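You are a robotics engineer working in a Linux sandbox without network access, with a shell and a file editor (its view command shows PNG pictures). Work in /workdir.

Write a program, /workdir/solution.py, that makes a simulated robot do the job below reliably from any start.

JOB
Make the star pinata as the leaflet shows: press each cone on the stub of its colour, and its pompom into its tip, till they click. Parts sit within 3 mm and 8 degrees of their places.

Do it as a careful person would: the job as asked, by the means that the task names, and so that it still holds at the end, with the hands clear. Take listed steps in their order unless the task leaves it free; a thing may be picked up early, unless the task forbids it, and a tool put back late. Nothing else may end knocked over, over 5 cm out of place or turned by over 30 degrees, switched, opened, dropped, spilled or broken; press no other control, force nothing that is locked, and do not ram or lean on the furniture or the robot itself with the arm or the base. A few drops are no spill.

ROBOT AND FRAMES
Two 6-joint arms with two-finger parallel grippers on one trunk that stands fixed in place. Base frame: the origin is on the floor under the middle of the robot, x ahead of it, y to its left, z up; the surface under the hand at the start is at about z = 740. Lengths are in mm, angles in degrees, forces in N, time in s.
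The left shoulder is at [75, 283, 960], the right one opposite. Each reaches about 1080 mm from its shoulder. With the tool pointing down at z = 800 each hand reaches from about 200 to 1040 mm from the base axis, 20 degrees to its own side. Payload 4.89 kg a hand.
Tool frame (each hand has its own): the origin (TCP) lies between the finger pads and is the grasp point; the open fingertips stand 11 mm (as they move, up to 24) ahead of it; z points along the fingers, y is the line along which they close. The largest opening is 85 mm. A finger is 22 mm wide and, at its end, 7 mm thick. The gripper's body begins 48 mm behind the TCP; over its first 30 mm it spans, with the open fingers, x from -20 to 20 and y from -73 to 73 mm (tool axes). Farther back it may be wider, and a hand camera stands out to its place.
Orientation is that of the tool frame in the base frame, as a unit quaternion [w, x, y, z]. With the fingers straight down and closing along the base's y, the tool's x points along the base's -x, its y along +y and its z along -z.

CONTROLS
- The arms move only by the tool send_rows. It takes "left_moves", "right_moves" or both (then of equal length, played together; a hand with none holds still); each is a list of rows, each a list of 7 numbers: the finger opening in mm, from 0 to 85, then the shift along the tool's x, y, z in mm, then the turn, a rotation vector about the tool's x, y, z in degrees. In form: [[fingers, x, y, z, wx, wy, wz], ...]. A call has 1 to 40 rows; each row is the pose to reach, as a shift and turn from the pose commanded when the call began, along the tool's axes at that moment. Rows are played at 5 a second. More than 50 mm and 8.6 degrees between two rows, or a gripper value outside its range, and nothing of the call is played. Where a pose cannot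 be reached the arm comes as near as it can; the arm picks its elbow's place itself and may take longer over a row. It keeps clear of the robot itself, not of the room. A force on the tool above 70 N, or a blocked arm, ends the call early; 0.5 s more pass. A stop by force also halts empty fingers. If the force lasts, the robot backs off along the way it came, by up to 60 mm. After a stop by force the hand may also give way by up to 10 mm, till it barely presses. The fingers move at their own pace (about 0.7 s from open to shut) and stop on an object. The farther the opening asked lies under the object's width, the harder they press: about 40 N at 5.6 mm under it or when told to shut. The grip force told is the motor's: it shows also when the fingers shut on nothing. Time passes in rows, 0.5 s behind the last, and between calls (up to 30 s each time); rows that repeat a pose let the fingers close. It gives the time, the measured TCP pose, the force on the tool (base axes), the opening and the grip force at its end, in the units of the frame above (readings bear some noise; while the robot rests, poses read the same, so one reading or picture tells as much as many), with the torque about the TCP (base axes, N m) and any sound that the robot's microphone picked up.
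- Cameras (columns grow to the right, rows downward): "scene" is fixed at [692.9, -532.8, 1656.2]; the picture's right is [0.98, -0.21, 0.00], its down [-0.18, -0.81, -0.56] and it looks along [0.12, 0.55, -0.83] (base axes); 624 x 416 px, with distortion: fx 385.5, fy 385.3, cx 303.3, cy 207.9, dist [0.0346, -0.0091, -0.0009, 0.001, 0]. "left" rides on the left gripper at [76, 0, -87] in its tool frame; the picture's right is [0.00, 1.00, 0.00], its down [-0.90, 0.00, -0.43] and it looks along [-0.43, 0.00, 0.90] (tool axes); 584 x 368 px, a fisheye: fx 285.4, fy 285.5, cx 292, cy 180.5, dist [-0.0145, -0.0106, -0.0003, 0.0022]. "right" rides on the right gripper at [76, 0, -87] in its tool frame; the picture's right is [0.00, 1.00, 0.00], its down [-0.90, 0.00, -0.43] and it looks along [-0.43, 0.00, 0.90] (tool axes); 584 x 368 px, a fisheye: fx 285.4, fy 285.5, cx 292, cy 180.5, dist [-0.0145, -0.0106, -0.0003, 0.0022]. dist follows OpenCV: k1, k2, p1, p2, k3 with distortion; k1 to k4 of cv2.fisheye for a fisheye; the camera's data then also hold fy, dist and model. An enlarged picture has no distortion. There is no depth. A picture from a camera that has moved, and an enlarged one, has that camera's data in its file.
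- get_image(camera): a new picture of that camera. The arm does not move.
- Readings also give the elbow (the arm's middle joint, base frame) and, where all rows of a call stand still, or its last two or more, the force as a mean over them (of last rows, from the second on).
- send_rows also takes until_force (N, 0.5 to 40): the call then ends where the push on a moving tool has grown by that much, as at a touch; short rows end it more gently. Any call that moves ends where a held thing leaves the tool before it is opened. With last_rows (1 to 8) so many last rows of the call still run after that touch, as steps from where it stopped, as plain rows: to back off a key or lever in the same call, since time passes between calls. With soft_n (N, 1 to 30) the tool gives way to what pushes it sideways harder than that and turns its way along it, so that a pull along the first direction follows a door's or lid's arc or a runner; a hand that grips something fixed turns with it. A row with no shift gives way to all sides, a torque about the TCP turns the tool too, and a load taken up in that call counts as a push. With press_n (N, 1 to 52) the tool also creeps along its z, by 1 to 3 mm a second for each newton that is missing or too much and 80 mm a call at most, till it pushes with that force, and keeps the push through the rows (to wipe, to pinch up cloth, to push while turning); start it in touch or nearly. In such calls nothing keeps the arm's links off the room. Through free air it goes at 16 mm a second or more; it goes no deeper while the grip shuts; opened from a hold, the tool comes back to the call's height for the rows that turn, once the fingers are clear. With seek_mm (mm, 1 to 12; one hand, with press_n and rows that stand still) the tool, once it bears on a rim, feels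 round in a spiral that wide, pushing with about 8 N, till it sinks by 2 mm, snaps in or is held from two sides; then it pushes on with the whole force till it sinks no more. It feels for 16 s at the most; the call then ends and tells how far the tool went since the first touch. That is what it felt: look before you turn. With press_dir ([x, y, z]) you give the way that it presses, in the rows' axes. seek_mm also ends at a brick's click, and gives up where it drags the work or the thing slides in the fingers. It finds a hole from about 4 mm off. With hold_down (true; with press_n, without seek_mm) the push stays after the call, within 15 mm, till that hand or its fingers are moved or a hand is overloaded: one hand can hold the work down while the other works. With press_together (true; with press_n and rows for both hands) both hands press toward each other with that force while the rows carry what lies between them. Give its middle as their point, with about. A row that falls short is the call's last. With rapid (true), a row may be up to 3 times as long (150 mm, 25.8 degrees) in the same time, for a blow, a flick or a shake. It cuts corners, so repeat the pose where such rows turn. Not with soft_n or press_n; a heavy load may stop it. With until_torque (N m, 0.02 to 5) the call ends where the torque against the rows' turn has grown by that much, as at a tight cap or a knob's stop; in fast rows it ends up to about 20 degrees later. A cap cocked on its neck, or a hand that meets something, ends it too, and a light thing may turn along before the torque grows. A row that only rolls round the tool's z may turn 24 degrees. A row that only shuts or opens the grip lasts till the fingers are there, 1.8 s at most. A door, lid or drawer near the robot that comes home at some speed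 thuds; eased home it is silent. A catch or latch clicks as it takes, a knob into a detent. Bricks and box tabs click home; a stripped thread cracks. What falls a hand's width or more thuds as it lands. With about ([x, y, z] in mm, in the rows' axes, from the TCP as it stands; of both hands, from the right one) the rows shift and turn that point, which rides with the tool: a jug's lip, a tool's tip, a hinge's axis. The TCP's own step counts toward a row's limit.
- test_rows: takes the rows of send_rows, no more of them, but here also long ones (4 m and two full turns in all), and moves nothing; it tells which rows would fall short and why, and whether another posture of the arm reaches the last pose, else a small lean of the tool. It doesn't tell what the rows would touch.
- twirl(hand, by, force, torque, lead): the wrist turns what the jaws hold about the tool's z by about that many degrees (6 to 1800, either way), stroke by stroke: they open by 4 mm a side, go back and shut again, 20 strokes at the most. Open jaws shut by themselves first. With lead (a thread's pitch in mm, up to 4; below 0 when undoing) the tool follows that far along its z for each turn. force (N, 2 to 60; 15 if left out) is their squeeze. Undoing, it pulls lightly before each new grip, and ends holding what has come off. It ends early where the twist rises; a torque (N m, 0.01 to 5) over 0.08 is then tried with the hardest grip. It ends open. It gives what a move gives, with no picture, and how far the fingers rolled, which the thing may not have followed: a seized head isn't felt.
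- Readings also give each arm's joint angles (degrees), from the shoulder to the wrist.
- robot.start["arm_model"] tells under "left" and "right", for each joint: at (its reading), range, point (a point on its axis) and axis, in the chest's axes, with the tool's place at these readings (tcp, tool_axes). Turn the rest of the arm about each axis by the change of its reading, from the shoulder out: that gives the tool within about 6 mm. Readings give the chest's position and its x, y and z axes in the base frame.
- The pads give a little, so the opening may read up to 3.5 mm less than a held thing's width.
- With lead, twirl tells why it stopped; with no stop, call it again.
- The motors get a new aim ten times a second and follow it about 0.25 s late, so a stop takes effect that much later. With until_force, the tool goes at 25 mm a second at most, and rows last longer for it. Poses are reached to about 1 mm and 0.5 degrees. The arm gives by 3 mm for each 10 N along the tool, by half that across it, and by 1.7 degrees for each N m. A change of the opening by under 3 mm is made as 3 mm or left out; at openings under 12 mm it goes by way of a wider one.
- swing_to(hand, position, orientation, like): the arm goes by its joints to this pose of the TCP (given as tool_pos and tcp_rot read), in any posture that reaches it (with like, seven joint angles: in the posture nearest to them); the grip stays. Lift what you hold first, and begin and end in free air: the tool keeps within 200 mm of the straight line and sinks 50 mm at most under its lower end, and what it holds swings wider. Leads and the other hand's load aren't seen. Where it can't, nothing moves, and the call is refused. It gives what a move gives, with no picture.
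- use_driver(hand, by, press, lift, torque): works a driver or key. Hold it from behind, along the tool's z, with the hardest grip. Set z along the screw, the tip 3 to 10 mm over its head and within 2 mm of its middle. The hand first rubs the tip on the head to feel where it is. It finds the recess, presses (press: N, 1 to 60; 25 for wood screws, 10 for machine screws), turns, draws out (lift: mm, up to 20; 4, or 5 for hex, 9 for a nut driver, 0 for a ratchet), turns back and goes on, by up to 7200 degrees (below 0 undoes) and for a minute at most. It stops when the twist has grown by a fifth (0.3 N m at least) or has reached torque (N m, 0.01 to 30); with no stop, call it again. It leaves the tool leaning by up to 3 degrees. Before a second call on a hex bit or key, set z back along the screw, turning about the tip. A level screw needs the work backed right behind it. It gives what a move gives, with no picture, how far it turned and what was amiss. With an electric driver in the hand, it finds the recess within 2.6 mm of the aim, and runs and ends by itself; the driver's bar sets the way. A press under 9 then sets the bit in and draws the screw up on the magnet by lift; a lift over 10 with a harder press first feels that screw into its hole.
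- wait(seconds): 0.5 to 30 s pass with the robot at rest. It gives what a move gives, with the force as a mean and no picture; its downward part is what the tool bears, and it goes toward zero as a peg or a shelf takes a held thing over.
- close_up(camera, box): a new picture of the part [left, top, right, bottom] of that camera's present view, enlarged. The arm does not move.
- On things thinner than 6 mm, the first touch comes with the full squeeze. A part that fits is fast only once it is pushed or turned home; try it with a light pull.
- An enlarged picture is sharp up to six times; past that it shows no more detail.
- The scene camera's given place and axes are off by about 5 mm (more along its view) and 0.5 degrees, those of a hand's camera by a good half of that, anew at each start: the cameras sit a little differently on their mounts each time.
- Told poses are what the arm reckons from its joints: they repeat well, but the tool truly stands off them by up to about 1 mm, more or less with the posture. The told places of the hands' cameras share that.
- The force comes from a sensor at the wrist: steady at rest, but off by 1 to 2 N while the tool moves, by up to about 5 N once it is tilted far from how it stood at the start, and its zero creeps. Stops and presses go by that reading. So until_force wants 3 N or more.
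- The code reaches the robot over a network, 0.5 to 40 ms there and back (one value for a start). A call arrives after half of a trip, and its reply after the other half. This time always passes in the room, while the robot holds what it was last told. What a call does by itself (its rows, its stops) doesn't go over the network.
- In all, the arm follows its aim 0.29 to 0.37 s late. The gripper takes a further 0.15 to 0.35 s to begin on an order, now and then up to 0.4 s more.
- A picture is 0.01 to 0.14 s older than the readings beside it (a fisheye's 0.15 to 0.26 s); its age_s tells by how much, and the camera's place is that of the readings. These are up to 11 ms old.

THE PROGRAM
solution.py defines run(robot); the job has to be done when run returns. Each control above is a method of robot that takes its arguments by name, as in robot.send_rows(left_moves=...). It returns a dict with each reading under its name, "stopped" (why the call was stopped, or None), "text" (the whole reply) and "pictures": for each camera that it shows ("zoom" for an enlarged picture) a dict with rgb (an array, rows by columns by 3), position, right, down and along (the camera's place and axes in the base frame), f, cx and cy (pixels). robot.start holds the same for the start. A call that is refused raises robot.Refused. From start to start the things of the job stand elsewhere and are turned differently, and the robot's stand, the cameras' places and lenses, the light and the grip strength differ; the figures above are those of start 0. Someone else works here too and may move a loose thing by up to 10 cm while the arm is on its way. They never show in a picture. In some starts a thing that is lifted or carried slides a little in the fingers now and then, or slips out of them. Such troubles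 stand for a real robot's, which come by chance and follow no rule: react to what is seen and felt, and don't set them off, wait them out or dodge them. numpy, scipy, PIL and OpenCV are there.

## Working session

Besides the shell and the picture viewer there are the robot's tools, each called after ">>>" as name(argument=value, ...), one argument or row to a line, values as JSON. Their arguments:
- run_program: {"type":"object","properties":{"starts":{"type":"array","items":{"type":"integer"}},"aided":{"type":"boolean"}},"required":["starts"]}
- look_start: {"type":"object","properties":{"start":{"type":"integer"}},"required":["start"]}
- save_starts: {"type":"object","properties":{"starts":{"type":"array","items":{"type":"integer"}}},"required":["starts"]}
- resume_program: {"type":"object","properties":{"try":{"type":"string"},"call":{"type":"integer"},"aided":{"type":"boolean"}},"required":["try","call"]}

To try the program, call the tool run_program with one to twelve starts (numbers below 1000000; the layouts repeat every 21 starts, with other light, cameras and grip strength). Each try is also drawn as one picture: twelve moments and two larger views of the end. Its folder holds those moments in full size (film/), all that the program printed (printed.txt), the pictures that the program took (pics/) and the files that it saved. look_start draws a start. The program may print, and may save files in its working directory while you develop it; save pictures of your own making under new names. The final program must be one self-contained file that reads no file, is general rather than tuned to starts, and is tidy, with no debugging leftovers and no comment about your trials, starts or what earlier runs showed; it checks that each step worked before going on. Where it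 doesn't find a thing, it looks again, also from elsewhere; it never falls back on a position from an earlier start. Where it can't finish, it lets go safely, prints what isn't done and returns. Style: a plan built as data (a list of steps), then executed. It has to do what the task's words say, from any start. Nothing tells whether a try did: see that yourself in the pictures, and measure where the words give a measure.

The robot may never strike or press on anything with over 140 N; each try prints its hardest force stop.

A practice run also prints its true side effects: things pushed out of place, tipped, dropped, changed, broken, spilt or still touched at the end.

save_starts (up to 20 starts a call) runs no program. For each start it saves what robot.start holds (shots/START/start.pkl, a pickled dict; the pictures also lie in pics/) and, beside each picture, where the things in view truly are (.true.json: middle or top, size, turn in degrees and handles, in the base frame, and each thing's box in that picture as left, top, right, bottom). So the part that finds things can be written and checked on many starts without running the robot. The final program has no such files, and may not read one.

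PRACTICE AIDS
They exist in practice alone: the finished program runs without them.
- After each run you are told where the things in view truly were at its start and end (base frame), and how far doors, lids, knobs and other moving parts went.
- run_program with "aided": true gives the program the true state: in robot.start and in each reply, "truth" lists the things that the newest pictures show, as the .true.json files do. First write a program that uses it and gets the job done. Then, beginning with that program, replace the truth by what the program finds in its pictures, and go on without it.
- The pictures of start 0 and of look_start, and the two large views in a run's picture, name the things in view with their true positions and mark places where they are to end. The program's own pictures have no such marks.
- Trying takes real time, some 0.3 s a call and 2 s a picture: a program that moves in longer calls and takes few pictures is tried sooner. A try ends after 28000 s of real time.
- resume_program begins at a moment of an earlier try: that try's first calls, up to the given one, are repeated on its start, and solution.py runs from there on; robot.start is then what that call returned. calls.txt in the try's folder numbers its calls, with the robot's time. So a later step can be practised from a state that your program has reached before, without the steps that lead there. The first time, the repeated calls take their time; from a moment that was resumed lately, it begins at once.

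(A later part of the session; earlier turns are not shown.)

```bash
cd /workdir && sed -n 1,290p src/60_work.py
```

```text
# ------------------------------------------------------------------ the work

def name_of(part):
    return f"the {part[1]} {part[0]}"


def middle_of(part, pose):
    return pose.p + pose.z * CONE[-1][0] / 2 * (part[0] == "cone")


def misfit(pose, seat, along=0.0):
    """How far a point on a part's axis lies beside its seat's axis, how far out the part is, and its lean."""
    return (norm(seat.inverse().apply(pose.p + along * pose.z)[:2]), float((pose.p - seat.p) @ seat.z), angle(pose.z, seat.z))


class Maker:
    """Carries out the plan's steps. A step raises Trouble unless it is seen or felt to have worked."""

    def __init__(self, robot):
        self.rig, self.world = Rig(robot), World()
        self.hands = list(self.rig.hands.values())
        self.overview = []  # the pictures of the last survey
        self.holder, self.spot = None, None  # the hand that holds the pot, the pot's place for the work
        self.sights = []  # the directions from which the present joint has been watched

    # -------------------------------------------------------------- moving about

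    def solids_for(self, hand):
        return self.world.solids(hands=[self.rig.other(hand)])

    def go(self, hand, goal, opening=None, settle=1):
        """Takes a clear way to the goal; tells whether there was one."""
        route = find_route(hand, goal, hand.gap if opening is None else opening, self.solids_for(hand))
        if route:
            hand.opening, hand.way_back = hand.opening if opening is None else opening, route[-2::-1] + [hand.pose]
            if not hand.move(*route, settle=settle):
                raise Trouble(f"the {hand.side} hand was stopped on its way")
        return bool(route)

    def travel(self, hand, goal, opening=None, settle=1):
        """Goes to the goal, if need be after the other hand has made way."""
        if self.go(hand, goal, opening, settle):
            return
        other = self.rig.other(hand)
        if other is self.holder or other.load or not self.go(other, rest_pose(other)) or not self.go(hand, goal, opening, settle):
            raise Trouble(f"the {hand.side} hand finds no clear way")

    def park(self, hand):
        """Takes the hand out of the way, unless it is."""
        self.let_go(hand)
        if hand.pose.p[1] * hand.arm.side < 330 or hand.pose.p[2] < 1050:
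            self.travel(hand, rest_pose(hand), settle=0)

    def view_from(self, hand, target, wishes, reserved=(), **options):
        """Goes to the best place for a look at the target, off the poses reserved for the other hand; tells whether there was one."""
        places = (pose for pose in viewpoints(hand, target, wishes, self.solids_for(hand), **options) if hand.keeps_off(pose, reserved))
        return any(self.go(hand, pose, VIEWING, settle=2) for pose in itertools.islice(places, 6))

    # -------------------------------------------------------------- looking

    def survey(self):
        """Finds everything on the table, from further places too as long as something is missing."""
        self.overview = []
        for places in SURVEYS:
            for hand in self.hands:
                self.park(self.rig.other(hand))
                for x, y in places:
                    pose = Pose(np.array([x, y * hand.arm.side, 1150.0]), frame(heading(0, -86), heading(180)))
                    if self.go(hand, within_reach(hand.arm, pose), 85.0, settle=2):
                        self.overview.append(hand.look())
            if self.notice() and len(self.world.loose) + len(self.world.fitted) == len(PARTS):
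                return
        if not self.notice():
            raise Trouble("the pot is not in sight")

    def notice(self):
        """Reads the survey's pictures; tells whether they show the pot."""
        world = self.world
        pot = find_pot(self.overview, world.fitted)
        if pot is None:
            return False
        world.pot = pot
        world.leaflet = world.leaflet or find_leaflet(self.overview)
        world.table = find_table(self.overview) if world.table is None else world.table
        views = [view.without(world.covers()) for view in self.overview]
        found = {part: find_part(views, *part) for part in PARTS if part not in world.fitted}
        world.loose = {part: pose for part, (score, pose) in found.items() if score > 0.4}
        for kind in BOARDS:
            places = [pose.p for part, pose in world.loose.items() if part[0] == kind]
            near = world.boards[kind].p if kind in world.boards else np.median(places, axis=0) if places else None
            board = None if near is None else find_board(views, kind, near)
            if board:
                world.boards[kind] = board
        return world.table is not None

    def calibrate(self):
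        """Learns how the hand cameras sit on their mounts, from views of the pot."""
        world, views = self.world, []
        for hand in self.hands:
            self.park(self.rig.other(hand))
            side, home = hand.arm.side, azimuth_of(hand.arm.base - world.pot.p)
            for aside, rise, distance, roll in CALIBRATION:
                wishes = [(farther / 50 + higher / 10, heading(home + side * aside, rise + higher), distance + farther)
                          for farther in (0, 50) for higher in (0, 12)]
                if self.view_from(hand, world.pot.p, wishes, rolls=(side * roll,)):
                    views.append(hand.look(world.pot.p + 12 * UP, 88))
        pot, errors = fit_cameras(views, world.pot)
        agreeing = [view.side for view in views if pot_likeness(view, pot, []) > 0.88]
        if len(agreeing) < len(views) or any(agreeing.count(hand.side) < 3 for hand in self.hands):
            raise Trouble("the views of the pot do not agree")
        for hand in self.hands:
            hand.mount_error = errors[hand.side]
        for view in self.overview:
            view.correct(errors[view.side])
        self.notice()
        world.pot = pot

    def locate_pot(self, hand):
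        """Finds the pot anew from where the hand is."""
        world = self.world
        view = hand.look(world.pot.p + 15 * UP, 135 if world.fitted else 95)
        pot = upright(world.pot)
        pot = slid(pot, fit_outlines([view], [pot_pieces(world.fitted)], lambda x: [slid(pot, x)], [5, 5, 5], (7, 3, 1.5)))
        if pot_likeness(view, pot, world.fitted) < 0.6:
            view = hand.look()
            pot = find_pot([view], world.fitted)
            if pot is None or pot_likeness(view, pot, world.fitted) < 0.6:
                raise Trouble("the pot is not where it was")
        world.pot = pot

    def locate(self, part, views):
        """Finds a loose part and its neighbours in close views; gives the views that agree on it."""
        world = self.world
        score, pose = find_part(views, *part, prior=world.loose[part])
        if len(views) > 1 and (score < 0.5 or any((likeness([view], rough_pieces(*part), pose) or 1) < 0.45 for view in views)):
            return self.locate(part, views[-1:])
        if score < 0.5:
            return []
        world.loose[part] = pose
        for other, before in list(world.loose.items()):
            if other != part and norm(before.p - pose.p) < 260:
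                score, now = find_part(views, *other, prior=before)
                if score > 0.6 and norm(now.p - before.p) < 140:
                    world.loose[other] = now
            now = world.loose[other]
            if other[0] == "pompom" and norm(now.p - pose.p) < 60:
                world.loose[other] = resting_pompom(views, other[1], now.p, world.ground(now.p))
        return views

    def joint_views(self, hand):
        """A picture by this hand and one by the other of the held part at its joint."""
        part, load = hand.load
        target = (self.world.joint(part) + middle_of(part, hand.pose.times(load))) / 2
        return [each.look(target, 80 if part[0] == "cone" else 45) for each in (hand, self.rig.other(hand))]

    def measure(self, hand):
        """Finds the held part and the pot anew; tells whether both were seen."""
        world, (part, load) = self.world, hand.load
        poses = find_held(self.joint_views(hand), part, hand.pose.times(load), hand.pose, upright(world.pot), world.fitted)
        if poses:
            hand.load, world.pot = (part, load_pose(hand.pose, poses[0])), poses[1]
        return bool(poses)

    def way_left(self, hand):
        """How far the held part, which has been slid on, still is from its seat."""
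        world, (part, load) = self.world, hand.load
        views = self.joint_views(hand)
        pose, world.pot = fit_joint(views, part, hand.pose.times(load), upright(world.pot), world.fitted)
        beside, out, _ = misfit(pose, world.seat(part))
        return out if beside < 4 and (likeness(views, part_pieces(*part), pose) or 0) > 0.45 else math.inf

    # -------------------------------------------------------------- the pot

    def hold(self, hand, azimuth):
        """Takes the pot by its top, with the camera towards the azimuth."""
        world = self.world
        tool, width, way = pot_grip(world, azimuth)
        if hand is self.holder:
            if angle(hand.pose.R[:, 0], tool.R[:, 0]) < 5:
                return
            self.holder = None
            hand.set_gap(width + 18)
            if not hand.move(tool, turn=20.0):
                raise Trouble("the hand was stopped at the pot")
        else:
            for _ in range(3):
                self.travel(hand, tool.shifted(way * UP), width + 18, settle=2)
                self.locate_pot(hand)
                tool = pot_grip(world, azimuth)[0]
                if norm((tool.p - hand.pose.p)[:2]) < 8:
                    break
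            above = hand.pose
            if not hand.move(tool.shifted((way - 8) * UP), tool, step=5.0, until_force=7):
                hand.move(above)
                raise Trouble("the hand met something at the pot")
        hand.set_gap(width - SQUEEZE["cone"] - 0.7 if ("cone", TOP) in world.fitted else 0)
        self.holder = hand
        if not hand.firm_up() or abs(hand.gap - width) > 4.5:
            raise Trouble("the fingers did not shut on the pot")

    def let_go(self, hand):
        if hand is self.holder:
            _, width, way = pot_grip(self.world, 0)
            hand.set_gap(width + 18)
            self.holder = None
            hand.move(hand.pose.shifted(way * UP), step=25.0, settle=0)

    def shift_pot(self, hand, place, turn):
        """Slides the pot to a place and turns it by so many degrees."""
        world, other = self.world, self.rig.other(hand)
        yaw = azimuth_of(world.pot.R[:, 0]) + turn
        self.let_go(other)
        swept = Solids()
        for share in np.linspace(0, 1, 13):
            swept.add_pot(slid(world.pot, np.r_[(place - world.pot.p)[:2], turn] * share), world.fitted)
        swept.balls += [np.r_[p, 125.0] for p in np.linspace(world.pot.p, place, 3) + 200 * UP]
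        if swept.clearance(other.balls(other.pose, other.gap)) < 15:
            self.park(other)
        azimuths = [180 - turn / 2 + aside for aside in (0, 30, -30, 60, -60, 90, -90)]
        for azimuth in [azimuth_of(hand.pose.R[:, 0])] * (hand is self.holder) + azimuths:
            tool = pot_grip(world, azimuth)[0]
            if follows(hand.arm, [tool] + pot_path(world.pot, place, turn, tool)):
                break
        else:
            raise Trouble("the pot is out of reach")
        self.hold(hand, azimuth)
        turn += wrap(yaw - turn - azimuth_of(world.pot.R[:, 0]))
        grip, path = hand.pose.inverse().times(world.pot), pot_path(world.pot, place, turn, hand.pose)
        middle = len(path) // 2 if abs(turn) > 140 else 0  # a call's rows stay under half a turn
        done = hand.play(path[:middle]) and hand.play(path[middle:] + path[-1:] * 2)
        world.pot = upright(hand.pose.times(grip))
        if not done:
            raise Trouble("the pot would not move")
        self.locate_pot(hand)
        if norm((world.pot.p - place)[:2]) > 12:
            raise Trouble("the pot did not follow the hand")

    def station(self, kind):
        """Slides the pot to where both hands can work at it, clear of the parts of this kind."""
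        world = self.world
        self.spot = choose_station(world, kind, self.hands)
        if self.spot is None:
            raise Trouble("there is no free place for the pot")
        if norm((self.spot - world.pot.p)[:2]) > 15:
            sides = [pose.p[1] - world.pot.p[1] for part, pose in world.loose.items() if part[0] == kind]
            hands = self.hands[::-1] if sum(sides) > 0 else self.hands
            hand = next((hand for hand in hands if hand.arm.reaches(pot_grip(world, 180)[0].shifted(80 * UP))), hands[0])
            # A pot that is pulled straight by its top tips over; one that turns meanwhile slides lightly.
            places = np.linspace(world.pot.p, self.spot, 1 + math.ceil(norm(self.spot - world.pot.p) / 40))
            for place, turn in zip(places[1:], itertools.cycle((100.0, -100.0))):
                self.shift_pot(hand, place, turn)

    def present(self, part, hand):
        """The other hand turns the part's joint towards this hand, and makes way."""
        world, helper = self.world, self.rig.other(hand)
        self.let_go(hand)
        if self.spot is None or norm((self.spot - world.pot.p)[:2]) > 25:
            self.station(part[0])
        if part[1] != TOP:
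            yaw = hand.arm.side * SERVING + 60 * RING.index(part[1])
            for _ in range(4):  # the pot may lag behind the fingers
                turn = wrap(yaw - azimuth_of(world.pot.R[:, 0]))
                if abs(turn) < 8:
                    break
                self.shift_pot(helper, world.pot.p, turn)
            else:
                raise Trouble("the pot does not turn with the hand")
        self.park(helper)

    # -------------------------------------------------------------- the parts

    def look_for(self, part, hand, views):
        """Adds a picture from where the hand is to the views of a loose part, and finds it in them."""
        world = self.world
        close = hand.look(middle_of(part, world.loose[part]), 85 if part[0] == "cone" else 50)
        views = self.locate(part, views[-2:] + [close.without(world.covers())])
        if not views and not self.locate(part, [hand.look().without(world.covers())]):
            raise Trouble(f"{name_of(part)} is not where it was")
        return views

    def approach(self, part, hand, to_set):
        """Brings the hand before a loose part, looking till it is sure of it; gives the grasp, or None."""
        world, views, grasp = self.world, [], None
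        for _ in range(6):
            pose = world.loose[part]
            if grasp and not self.go(hand, grasp.tool.backed(APPROACH), grasp.opening, settle=2):
                world.failed.append(grasp.tool)
                grasp = None
```

```bash
cd /workdir && sed -n 290,560p src/60_work.py
```

```text
                grasp = None
            if not grasp:
                wishes = [wish for wish in finding_wishes(part[0], pose, hand.arm)
                          if all(angle(wish[1], view.camera.p - pose.p) > 25 for view in views)]
                if not self.view_from(hand, middle_of(part, pose), wishes):
                    return None
            before, views = grasp, self.look_for(part, hand, views)
            grasp = choose_grasp(world, part, world.loose[part], hand, to_set, steady=bool(before)) if views else None
            if len(views) > 1:
                if grasp is None:
                    return None
                ready = grasp.tool.backed(APPROACH)
                if norm(ready.p - hand.pose.p) < 30 and norm(spin_of(ready.R.T @ hand.pose.R)) < 25:
                    self.travel(hand, ready, grasp.opening, settle=0)
                    return grasp
        raise Trouble(f"the views of {name_of(part)} do not agree")

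    def take(self, part, hand, grasp):
        """Goes in, shuts the fingers on the part and lifts it."""
        world, ready = self.world, hand.pose
        hand.move(grasp.tool, step=5.0, until_force=5)
        if norm(hand.pose.p - grasp.tool.p) < 2.5:
            load = load_pose(hand.pose, world.loose[part])
            width = pinched_width(part[0], load)
            hand.set_gap(width - SQUEEZE[part[0]])
            if hand.firm_up() and abs(hand.gap - width) < 4.5:
                hand.load = (part, load)
                del world.loose[part]
                hand.move(hand.pose.shifted(LIFT * UP), step=14.0, settle=0)
                return self.check_load(hand)
            hand.set_gap(max(grasp.opening, hand.gap + 6))
        world.failed.append(grasp.tool)
        hand.move(ready, step=15.0)
        raise Trouble(f"the fingers did not get round {name_of(part)}")

    def check_load(self, hand):
        """Makes sure that the hand still has its load."""
        if not hand.firm_up():
            part, hand.load = hand.load[0], None
            raise Trouble(f"{name_of(part)} slipped out of the fingers")

    def release(self, hand):
        """Lets go of the load and backs off; gives the pose at which it was left."""
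        pose, hand.load = hand.pose.times(hand.load[1]), None
        hand.set_gap(hand.gap + RELEASE + 1)
        hand.move(hand.pose.backed(APPROACH), step=14.0, settle=0)
        return pose

    def put_down(self, hand, worker):
        """Lays the held part on a free spot where the worker can take it well."""
        world, part = self.world, hand.load[0]
        for tool in itertools.islice(landing_poses(world, hand, worker), 6):
            if self.go(hand, tool.shifted(25 * UP)):
                self.check_load(hand)
                hand.move(tool.shifted(-5 * UP), step=3.0, settle=0, until_force=4)
                world.loose[part] = self.release(hand)
                return
        raise Trouble(f"there is no place to put {name_of(part)} down")

    def fetch(self, part, hand):
        """Takes the part so that it can be set on; one that lies badly is first laid elsewhere."""
        for _ in range(4):
            grasp = self.approach(part, hand, to_set=True)
            if grasp:
                self.take(part, hand, grasp)
                if grasp.direct:
                    return
                self.put_down(hand, hand)
            else:
                self.free(part, hand)
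                self.present(part, hand)
        raise Trouble(f"{name_of(part)} can't be taken well")

    def free(self, part, worker):
        """Gets a part that the worker can't take into the open, or else one of its neighbours out of the way."""
        world, helper = self.world, self.rig.other(worker)

        def apart(other):
            return norm(middle_of(other, world.loose[other]) - middle_of(part, world.loose[part]))

        near = [other for other in sorted(world.loose, key=apart) if apart(other) < 130]
        for other, hand in itertools.product(near[:4], (worker, helper)):
            if choose_grasp(world, other, world.loose[other], hand):
                self.park(self.rig.other(hand))
                grasp = self.approach(other, hand, to_set=False)
                if grasp:
                    self.take(other, hand, grasp)
                    return self.put_down(hand, worker)
        self.spot = None
        raise Trouble(f"{name_of(part)} is out of the fingers' reach")

    def watch(self, hand, seated):
        """Takes the other hand to a new sight of the held part's joint, clear of this hand's ways; gives its place."""
        helper, joint = self.rig.other(hand), self.world.joint(hand.load[0])
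        if not self.view_from(helper, joint, watching_wishes(self.world, hand, self.sights), [seated, seated.backed(APPROACH)]):
            raise Trouble("there is no place to watch from")
        self.sights.append(helper.pose.times(helper.mount).p - joint)
        return helper.pose.p

    def line_up(self, part, hand):
        """Brings the held part before its joint, correcting by both cameras; gives the tool's pose for its seat."""
        world, helper, kind = self.world, self.rig.other(hand), part[0]
        lead, near, tolerance = (0.0, STANDOFF, 3.0) if kind == "cone" else (-PEG_END, 5.0, 1.0)
        aligned, lookout = False, None
        for again in (False,) + (True,) * 6:
            setting = setting_pose(world, part, hand.load[1], hand, hand.gap, 0.0 if again else 1.0, hand.pose if again else None)
            if setting is None:
                raise Trouble(f"{name_of(part)} lies badly in the fingers")
            seated = setting[1]
            goal = seated.shifted(world.seat(part).z * (OVERLAP[kind] + (near if again else STANDOFF)))
            if aligned and norm(spin_of(goal.R.T @ hand.pose.R)) < 8:
                hand.move(goal, step=4.0, turn=3.0)
                return seated
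            if not helper.keeps_off(helper.pose, [goal, seated]):
                self.park(helper)
            self.travel(hand, goal, settle=2)
            self.check_load(hand)
            if not again or norm(helper.pose.p - lookout) > 5:
                lookout = self.watch(hand, seated)
            if not self.measure(hand):
                self.locate_pot(helper)
                lookout = self.watch(hand, seated)
                if not self.measure(hand):
                    raise Trouble(f"{name_of(part)} is not seen before its joint")
            beside, out, lean = misfit(hand.pose.times(hand.load[1]), world.seat(part), lead)
            aligned = beside < tolerance and lean < 4 and abs(out - OVERLAP[kind] - near) < 4
        raise Trouble(f"{name_of(part)} does not line up")

    def set_on(self, part, hand):
        """Slides the held part on, presses it till it clicks, and only then lets go of it."""
        self.sights = []
        for _ in range(3):
            seated = self.line_up(part, hand)
            before, clicks = hand.pose, self.rig.clicks
            hand.move(seated, step=2.5, until_force=5)
            out = self.way_left(hand)
            if self.rig.clicks == clicks and out < 6:
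                self.press(part, hand, out)
            if self.rig.clicks > clicks:
                self.world.fitted.append(part)
                self.release(hand)
                return
            hand.move(before, step=4.0)
        raise Trouble(f"{name_of(part)} does not click")

    def press(self, part, hand, out):
        """Pushes the held part, which is so far out, till it clicks; the other hand pushes on the far side of the pot."""
        rig, helper = self.rig, self.rig.other(hand)
        axis = self.world.seat(part).z
        ways = {hand: -axis}
        if part[1] != TOP:
            tool = backing_pose(self.world, part, helper, hand)
            if tool is None:
                raise Trouble("there is no room behind the pot")
            self.travel(helper, tool.backed(8), 0.0, settle=0)
            helper.move(tool.backed(-1), step=2.0, until_force=3)
            ways[helper] = tool.z
        clicks, start, rest = rig.clicks, hand.pose.p, {each: each.force for each in ways}

        def push_with(force, most):
            lacking = {each: force - (rest[each] - each.force) @ way for each, way in ways.items()}
            rig.nudge({each: way * min(lacking[each] * GIVE, most) for each, way in ways.items()})

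        for force in PUSHES:
            push_with(force, 3.5)
            if rig.clicks > clicks or (start - hand.pose.p) @ axis > out + 4:
                break
        push_with(0, 0)
        if helper in ways:
            helper.move(helper.pose.backed(CLEAR), step=20.0, settle=0)

    def check(self, part, hand):
        """Makes sure by eye that a part that has clicked sits at its place."""
        world, (kind, colour) = self.world, part
        for again in (False, True):
            middle = middle_of(part, world.seat(part))
            if again and not self.view_from(hand, middle, finding_wishes(kind, world.seat(part), hand.arm)):
                break
            view = hand.look(middle, 110 if kind == "cone" else 60)
            others = [each for each in world.fitted if each != part]
            pose, pot = fit_joint([view], part, world.seat(part), upright(world.pot), others)
            seat = pot.times(stub_pose(colour, SEAT[kind]))
            aside = norm(cross(pose.p - seat.p, unit(view.camera.p - seat.p)))  # one picture tells little of depth
            seen = (likeness([view], part_pieces(*part), pose) or 0) > 0.55
            if seen and aside < 3 and (kind == "pompom" or angle(pose.z, seat.z) < 8):
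                world.pot = upright(pot)
                return
        if not seen:
            world.fitted.remove(part)
        raise Trouble(f"{name_of(part)} is not seen at its place")

    def fit(self, kind, colour):
        """Puts one part on and presses it till it clicks."""
        world, part = self.world, (kind, colour)
        if part not in world.fitted + list(world.loose):
            raise Trouble(f"{name_of(part)} is not in sight")
        hand = self.hands[bool(world.loose.get(part, world.pot).p[1] < world.pot.p[1])]
        if part not in world.fitted:
            self.present(part, hand)
            self.fetch(part, hand)
            self.set_on(part, hand)
        self.check(part, hand)

    def inspect(self):
        """Looks once more at the finished star."""
        world, missing = self.world, set(PARTS)
        for hand in self.hands:
            self.park(self.rig.other(hand))
            home = azimuth_of(hand.arm.base - world.pot.p)
            wishes = [(abs(rise - 62) / 20 + distance / 200, heading(home, rise), distance) for rise in (62, 50) for distance in (400, 340)]
            if self.view_from(hand, world.pot.p + 40 * UP, wishes, rolls=(0,)):
                self.locate_pot(hand)
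                view = hand.look(world.pot.p + 40 * UP, 200)
                missing -= {part for part in PARTS if (likeness([view], part_pieces(*part), world.seat(part)) or 0) > 0.3}
        if missing:
            raise Trouble(" and ".join(map(name_of, sorted(missing))) + " can't be seen on the star")

    # -------------------------------------------------------------- after trouble

    def clear_hands(self):
        """Leaves both hands empty and out of the way."""
        for hand in self.hands:
            if hand.load and not hand.grips:
                hand.load = None
            if hand.load:
                self.park(self.rig.other(hand))
                self.put_down(hand, hand)
        for hand in sorted(self.hands, key=lambda hand: hand is self.holder):
            self.park(hand)

    def recover(self):
        self.clear_hands()
        self.survey()


def carry_out(maker, step):
    """Tries a step, after trouble again with a fresh look; tells whether it worked."""
    name, *arguments = step
    for attempt in range(ATTEMPTS):
        try:
            if attempt:
                maker.recover()
            getattr(maker, name)(*arguments)
            return True
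        except Trouble as trouble:
            print(f"{' '.join(step)}: {trouble}")
    return False


def run(robot):
    maker = Maker(robot)
    left = list(itertools.dropwhile(lambda step: carry_out(maker, step), PLAN))
    try:
        maker.clear_hands()
    except Trouble as trouble:
        print(f"The hands are not clear: {trouble}")
    print("Not done: " + ", ".join(" ".join(step) for step in left) if left else "The star pinata is finished.")
```

```bash
cd /workdir && cat work/b31.sh work/t31.py work/t32.py; cat work/sub.py; cat work/dev_tail.py
```

```text
#!/bin/bash
cd /workdir
python work/t31.py pompom 031:1 031:2 031:3 031:5 031:6 031:9 031:10 > work/p0.txt 2>&1 &
python work/t31.py pompom 031:8 031:11 031:12 > work/p1.txt 2>&1; wait
cat work/p0.txt work/p1.txt > work/$1.txt
python - <<P
import re,numpy as np
L=open('work/$1.txt').read().split('\n'); rows=[]
for l in L:
    m=re.search(r'err (\S+) (\S+) (\S+) tilt (\S+) tip (\S+)',l)
    if m:
        r=[float(x) for x in m.groups()]; rows.append(r)
        if np.linalg.norm(r[:3])>2.6 or abs(r[3])>4 or abs(r[4])>1.8: print(l)
    elif l: print(l)
rows=np.array(rows); print(len(rows),'mean',rows.mean(0).round(2),'sd',rows.std(0).round(2),'mad',(1.48*np.median(abs(rows-np.median(rows,0)),0)).round(2))
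P
# held pompom benchmark: t31.py kind run:start ...
exec(open('/workdir/work/replay.py').read())
np.set_printoptions(precision=1,suppress=True,linewidth=200)
if os.path.exists('/workdir/work/try.py') and os.environ.get('TRY'): exec(open('/workdir/work/try.py').read())
kind=sys.argv[1]
for a in sys.argv[2:]:
    run,s=a.split(':'); R=Run(f'{run}_start{s}')
    if run=='031': R.err=pickle.load(open(f'work/d/cal_{s}.pkl','rb'))['B']
    prev=None
    for k,n0,d in R.notes:
        if k!='measure' or d['load'][0][0]!=kind or n0+1 not in R.pic: continue
        part,load=d['load']; t0=time.process_time()
        vs=[R.view(n0),R.view(n0+1)]; tool=R.hand(vs[0].side,n0)[0]
        if prev and prev[0]==part and n0-prev[1]<5: load=prev[2]
        r=find_held(vs,part,tool.times(load),tool,upright(d['pot']),d['fitted'])
        t=R.truth(n0+1,f'{part[1]} {part[0]}')
        if r is None: print(a,n0,part[1],'UNSEEN',flush=True); prev=None; continue
        p,pot=r; prev=(part,n0,load_pose(tool,p))
        e=p.p+p.z*(45.9 if part[0]=='cone' else -6.1)-t['centre']; dt=angle(p.z,UP)-t['tilt']
        tip=e[2]-(21.1 if kind=='pompom' else 45.9)*(p.z[2]-math.cos(math.radians(t['tilt'])))
        print(a,n0,part[1],'err %.1f %.1f %.1f tilt %.1f tip %.1f'%(*e,dt,tip),'pegs',np.round([peg_score(v,p.p,part[1],p.z[None])[0] for v in vs],2).tolist() if kind=='pompom' else '','%.1fs'%(time.process_time()-t0),flush=True)
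exec(open('/workdir/work/replay.py').read())
if os.path.exists('/workdir/work/try.py') and os.environ.get('TRY'): exec(open('/workdir/work/try.py').read())
np.set_printoptions(precision=1,suppress=True,linewidth=200)
ims=[]
for a in sys.argv[1:]:
    run,s,n0=a.split(':'); n0=int(n0); R=Run(f'{run}_start{s}')
    if run=='031': R.err=pickle.load(open(f'work/d/cal_{s}.pkl','rb'))['B']
    d=[d for k,n,d in R.notes if k=='measure' and n==n0][0]; part,load=d['load']
    vs=[R.view(n0),R.view(n0+1)]; tool=R.hand(vs[0].side,n0)[0]
    r=find_held(vs,part,tool.times(load),tool,upright(d['pot']),d['fitted'])
    t=R.truth(n0+1,f'{part[1]} {part[0]}')
    if r is None: print(n0,'unseen'); r=[tool.times(load),d['pot']]
    p,pot=r; seat=pot.times(stub_pose(part[1],SEAT[part[0]]))
    print(a,'mid',p.p+p.z*(45.9 if part[0]=='cone' else -6.1)-t['centre'],'tilt %.0f'%angle(p.z,UP),t['tilt'],'peg',seat.inverse().apply(p.p-PEG_END*p.z),'pot',pot.p)
    for v in vs:
        im=(np.clip(v.rgb[...,::-1],0,1)**0.7*255).astype(np.uint8).copy()
        for pts in ([p.apply(PEG),p.apply(OUTLINE['pompom'])] if part[0]=='pompom' else [p.apply(OUTLINE['cone']),seat.apply(STUB)]):
            h=cv2.convexHull(v.project(pts).astype(np.float32))[:,0]
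            cv2.polylines(im,[np.round(h*8).astype(np.int32)],True,(255,255,255),1,cv2.LINE_AA,3)
        c=v.project(p.p+p.z*(-15 if part[0]=='pompom' else 25)); w=int((30 if part[0]=='pompom' else 80)*v.scale(p.p))
        im=cv2.getRectSubPix(im,(2*w,2*w),tuple(map(float,c))); im=cv2.resize(im,(300,300),interpolation=cv2.INTER_AREA)
        cv2.putText(im,a,(3,14),0,0.5,(0,255,255),1); ims.append(im)
sheet(ims,6)
def sub(path, old, new):
    path='/workdir/src/'+{'h':'10_head','s':'20_space','v':'30_view','f':'40_find','p':'50_plan','w':'60_work'}[path]+'.py'
    s=open(path).read(); assert s.count(old)==1,(path,old,s.count(old)); open(path,'w').write(s.replace(old,new))


# ================================================================== development wrapper (not part of the program)
import base64, pickle, time, traceback, zlib
np.set_printoptions(precision=1, suppress=True, linewidth=200)
DEV = dict(n=0, depth=0, replies=[], notes=[], truth={}, maker=None)
RESUME = None
STEPS = None


def plain(x):
    if isinstance(x, Pose): return ("__pose", x.p, x.R)
    if isinstance(x, dict): return {k: plain(v) for k, v in x.items()}
    if isinstance(x, (list, tuple)): return type(x)(plain(v) for v in x) if type(x) in (list, tuple) else [plain(v) for v in x]
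    return x


def unplain(x):
    if isinstance(x, tuple) and len(x) == 3 and isinstance(x[0], str) and x[0] == "__pose": return Pose(x[1], x[2])
    if isinstance(x, dict): return {k: unplain(v) for k, v in x.items()}
    if type(x) in (list, tuple): return type(x)(unplain(v) for v in x)
    return x


def snapshot(m):
    return plain(dict(world=dict(vars(m.world)), holder=m.holder and m.holder.side, clicks=m.rig.clicks,
                      maker={k: v for k, v in vars(m).items() if k not in ("rig", "world", "hands", "overview", "holder")},
                      state={k: v for k, v in m.rig.state.items() if k not in ("pictures", "truth", "text")},
                      hands={h.side: dict({k: v for k, v in vars(h).items() if k not in ("rig", "arm", "lens")},
                                          lens=dict(h.lens, rgb=h.lens["rgb"].shape)) for h in m.hands}))


def restore(robot, snap):
    snap = unplain(snap)
    for side, h in snap["hands"].items():
        h["lens"]["rgb"] = np.zeros(h["lens"]["rgb"], np.uint8)

    class Proxy:
        start = dict(snap["state"], pictures={s: h["lens"] for s, h in snap["hands"].items()})
        def __getattr__(self, name): return getattr(robot, name)
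    m = Maker(Proxy())
    vars(m.world).update(snap["world"]); vars(m).update(snap["maker"]); m.rig.clicks = snap["clicks"]
    for side, h in snap["hands"].items(): vars(m.rig.hands[side]).update(h)
    m.holder = snap["holder"] and m.rig.hands[snap["holder"]]
    return m


def log(*a): print("  " * DEV["depth"] + " ".join(str(x) for x in a))


def brief(x):
    if isinstance(x, Grasp): return f"Grasp(cost {x.cost:.1f} {brief(x.tool)} open {x.opening:.0f} direct {x.direct})"
    if isinstance(x, Pose): return f"<{x.p} z az {azimuth_of(x.z):.1f} tilt {angle(x.z, UP):.1f} x az {azimuth_of(x.R[:, 0]):.1f}>"
    if isinstance(x, Hand): return x.side
    if isinstance(x, View): return f"view{getattr(x, 'n', '')}"
    if isinstance(x, (list, tuple)): return "(" + ", ".join(brief(v) for v in x[:4]) + (", ..." if len(x) > 4 else "") + ")"
    if isinstance(x, (float, np.floating)): return f"{x:.2f}"
    return str(x)


_call = Rig.call
def call(self, name, **a):
    r = _call(self, name, **a)
    DEV["n"] += 1
    DEV["replies"].append((DEV["n"], name, a, {k: ({c: {q: w for q, w in p.items() if q != "rgb"} for c, p in v.items()} if k == "pictures" else v) for k, v in r.items()}))
    for t in r.get("truth", []): DEV["truth"][t["name"]] = (DEV["n"], t)
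    if name == "send_rows":
      for side in [q for q in ("left", "right") if q + "_moves" in a]:
        rows = a[side + "_moves"]
        opts = {k: v for k, v in a.items() if not k.endswith("_moves") and k != "press_dir"}
        notes = [l for l in r["text"].splitlines() if not l.startswith(("clock", "left_", "right_", "chest", "left joints", "right joints"))]
        log(f"#{DEV['n']} t{r['clock']:.0f} {side[0].upper()} {len(rows)} rows {opts or ''} -> {np.array(r[side + '_tool_pos'])} F{np.array(r[side + '_force'])} gap {r[side + '_finger_gap']}/{r[side + '_gripper_force']:.0f} of {rows[-1][0]:.1f}", *[n[:150] for n in notes])
    else:
        log(f"#{DEV['n']} {name} {a.get('camera', '')}")
    return r
Rig.call = call

_init = View.__init__
def init(self, *a):
    _init(self, *a); self.n = DEV["n"]
View.__init__ = init


def truth_of(name):
    n, t = DEV["truth"].get(name, (None, None))
    return "" if t is None else f"[truth #{n} {np.array(t['centre'])} tilt {t['tilt']} yaw {t['yaw']}]"


def traced(f, after=None, quiet=False):
    def g(*a, **k):
        if not quiet: log(f.__name__, *[brief(x) for x in a if not isinstance(x, Maker)]); DEV["depth"] += 1
        t = time.process_time()
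        try: r = f(*a, **k)
        finally: DEV["depth"] -= not quiet
        if after: log("=", f.__name__, after(r, *a), f"({time.process_time() - t:.1f}s)")
        return r
    g.__name__ = f.__name__
    return g


def pot_line(r, m, *a):
    return f"{m.world.pot.p} yaw {wrap(azimuth_of(m.world.pot.R[:, 0]) - 120):.1f} " + truth_of("papered pinata pot")


def part_line(part, pose):
    return f"{part[1]} {part[0]} mid {pose.p + pose.z * (45.9 if part[0] == 'cone' else -7)} az {azimuth_of(pose.z):.0f} tilt {angle(pose.z, UP):.0f} " + truth_of(f"{part[1]} {part[0]}")


for _n in ("survey", "station", "present", "fetch", "take", "put_down", "free", "set_on", "press", "check", "watch", "hold", "recover", "inspect"):
    setattr(Maker, _n, traced(getattr(Maker, _n)))
Maker.calibrate = traced(Maker.calibrate, lambda r, m: " ".join(str(h.mount_error * [1, 1, 1, 10, 10, 10]) for h in m.hands))
Maker.notice = traced(Maker.notice, lambda r, m: "no pot" if not r else pot_line(r, m) + "".join("\n        " + part_line(*i) for i in m.world.loose.items())
                      + "".join(f"\n        {k} board {brief(b)} " + truth_of(k + " board") for k, b in m.world.boards.items())
                      + f"\n        leaflet {m.world.leaflet and brief(m.world.leaflet[0])}", True)
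Maker.locate_pot = traced(Maker.locate_pot, pot_line, True)
Maker.locate = traced(Maker.locate, lambda r, m, part, views: f"{len(r)}/{len(views)} views " + part_line(part, m.world.loose[part])
                      + " like " + brief([likeness([v], rough_pieces(*part), m.world.loose[part]) for v in views]), True)
_measure = Maker.measure
def measure(m, hand):
    part, pose = hand.load[0], hand.pose.times(hand.load[1]); t = time.process_time()
    DEV["notes"].append(("measure", DEV["n"] + 1, plain(dict(load=hand.load, pot=m.world.pot, fitted=list(m.world.fitted)))))
    ok = _measure(m, hand); r = hand.pose.times(hand.load[1])
    log("= measure", "unseen" if not ok else f"seat {m.world.seat(part).inverse().apply(r.p)} lean {angle(r.z, m.world.seat(part).z):.1f}"
        + (f" peg {m.world.seat(part).inverse().apply(r.p - PEG_END * r.z)}" if part[0] == "pompom" else "")
        + f" moved {r.p - pose.p} {angle(r.z, pose.z):.1f} | " + part_line(part, r) + " | pot " + pot_line(r, m), f"({time.process_time() - t:.1f}s)")
    return ok
Maker.measure = measure
Maker.way_left = traced(Maker.way_left, lambda r, m, hand: f"{r:.1f} pot " + pot_line(r, m), True)
_call2 = Rig.call
def call2(self, name, **a):
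    m = DEV["maker"]
    if m and name == "send_rows":
        DEV["notes"].append(("world", DEV["n"] + 1, plain(dict(pot=m.world.pot, fitted=list(m.world.fitted), loose=dict(m.world.loose),
                             loads={h.side: h.load for h in m.hands}))))
    return _call2(self, name, **a)
Rig.call = call2
pot_likeness = traced(pot_likeness, lambda r, *a: brief(r), True)
choose_grasp = traced(choose_grasp, lambda r, w, part, pose, *a: brief(r) + ("" if r is None else " load " + brief(load_pose(r.tool, pose))), True)
_route = find_route
def find_route(*a):
    t = time.process_time(); r = _route(*a); t = time.process_time() - t
    if r is None or t > 1: log("= find_route", r and len(r), f"({t:.1f}s)")
    return r

_carry_out = carry_out
def carry_out(maker, step):
    index = PLAN.index(step)
    print(f"==== step {index} {step} after call {DEV['n']} wall {time.strftime('%H:%M:%S')}")
    if not DEV.get("offline"):
        pickle.dump(dict(snapshot(maker), n=DEV["n"], index=index), open(f"state_{index:02d}.pkl", "wb"))
    return _carry_out(maker, step)


_run = run
def run(robot):
    global Maker
    first = 0
    if RESUME:
        snap = pickle.loads(zlib.decompress(base64.b64decode(RESUME)))
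        maker, first, DEV["n"] = restore(robot, snap), snap["index"], snap["n"]
    else:
        maker = Maker(robot)
        for t in robot.start.get("truth", []): DEV["truth"][t["name"]] = (0, t)
    DEV["maker"] = maker
    try:
        if "experiment" in globals():
            maker.rig.state.update({k: v for k, v in robot.start.items() if k != "pictures"})
            return experiment(maker)
        steps = PLAN[first:] if STEPS is None else [PLAN[i] for i in STEPS]
        left = list(itertools.dropwhile(lambda step: carry_out(maker, step), steps))
        if not DEV.get("offline"):
            index = PLAN.index(steps[-1]) + 1
            pickle.dump(dict(snapshot(maker), n=DEV["n"], index=index), open(f"state_{index:02d}.pkl", "wb"))
        if STEPS is None: maker.clear_hands()
        print("LEFT", left)
    except Exception:
        print(traceback.format_exc())
    finally:
        if not DEV.get("offline"): pickle.dump(DEV["replies"], open("replies.pkl", "wb")); pickle.dump(DEV["notes"], open("notes.pkl", "wb"))


_fit_joint = fit_joint
def fit_joint(views, part, pose, pot, fitted):
    r = _fit_joint(views, part, pose, pot, fitted)
    if len(views) == 1: log("= fit_joint", brief(misfit(r[0], r[1].times(stub_pose(part[1], SEAT[part[0]])))), "pot moved", r[1].p - pot.p)
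    log("  like", brief([likeness([v], part_pieces(*part), r[0]) for v in views]), "taker",
        brief([likeness([v], [Piece(stub_pose(part[1], SEAT["cone"]).apply(TAKER[part[0]]), part[1])], r[1]) for v in views]))
    return r
```

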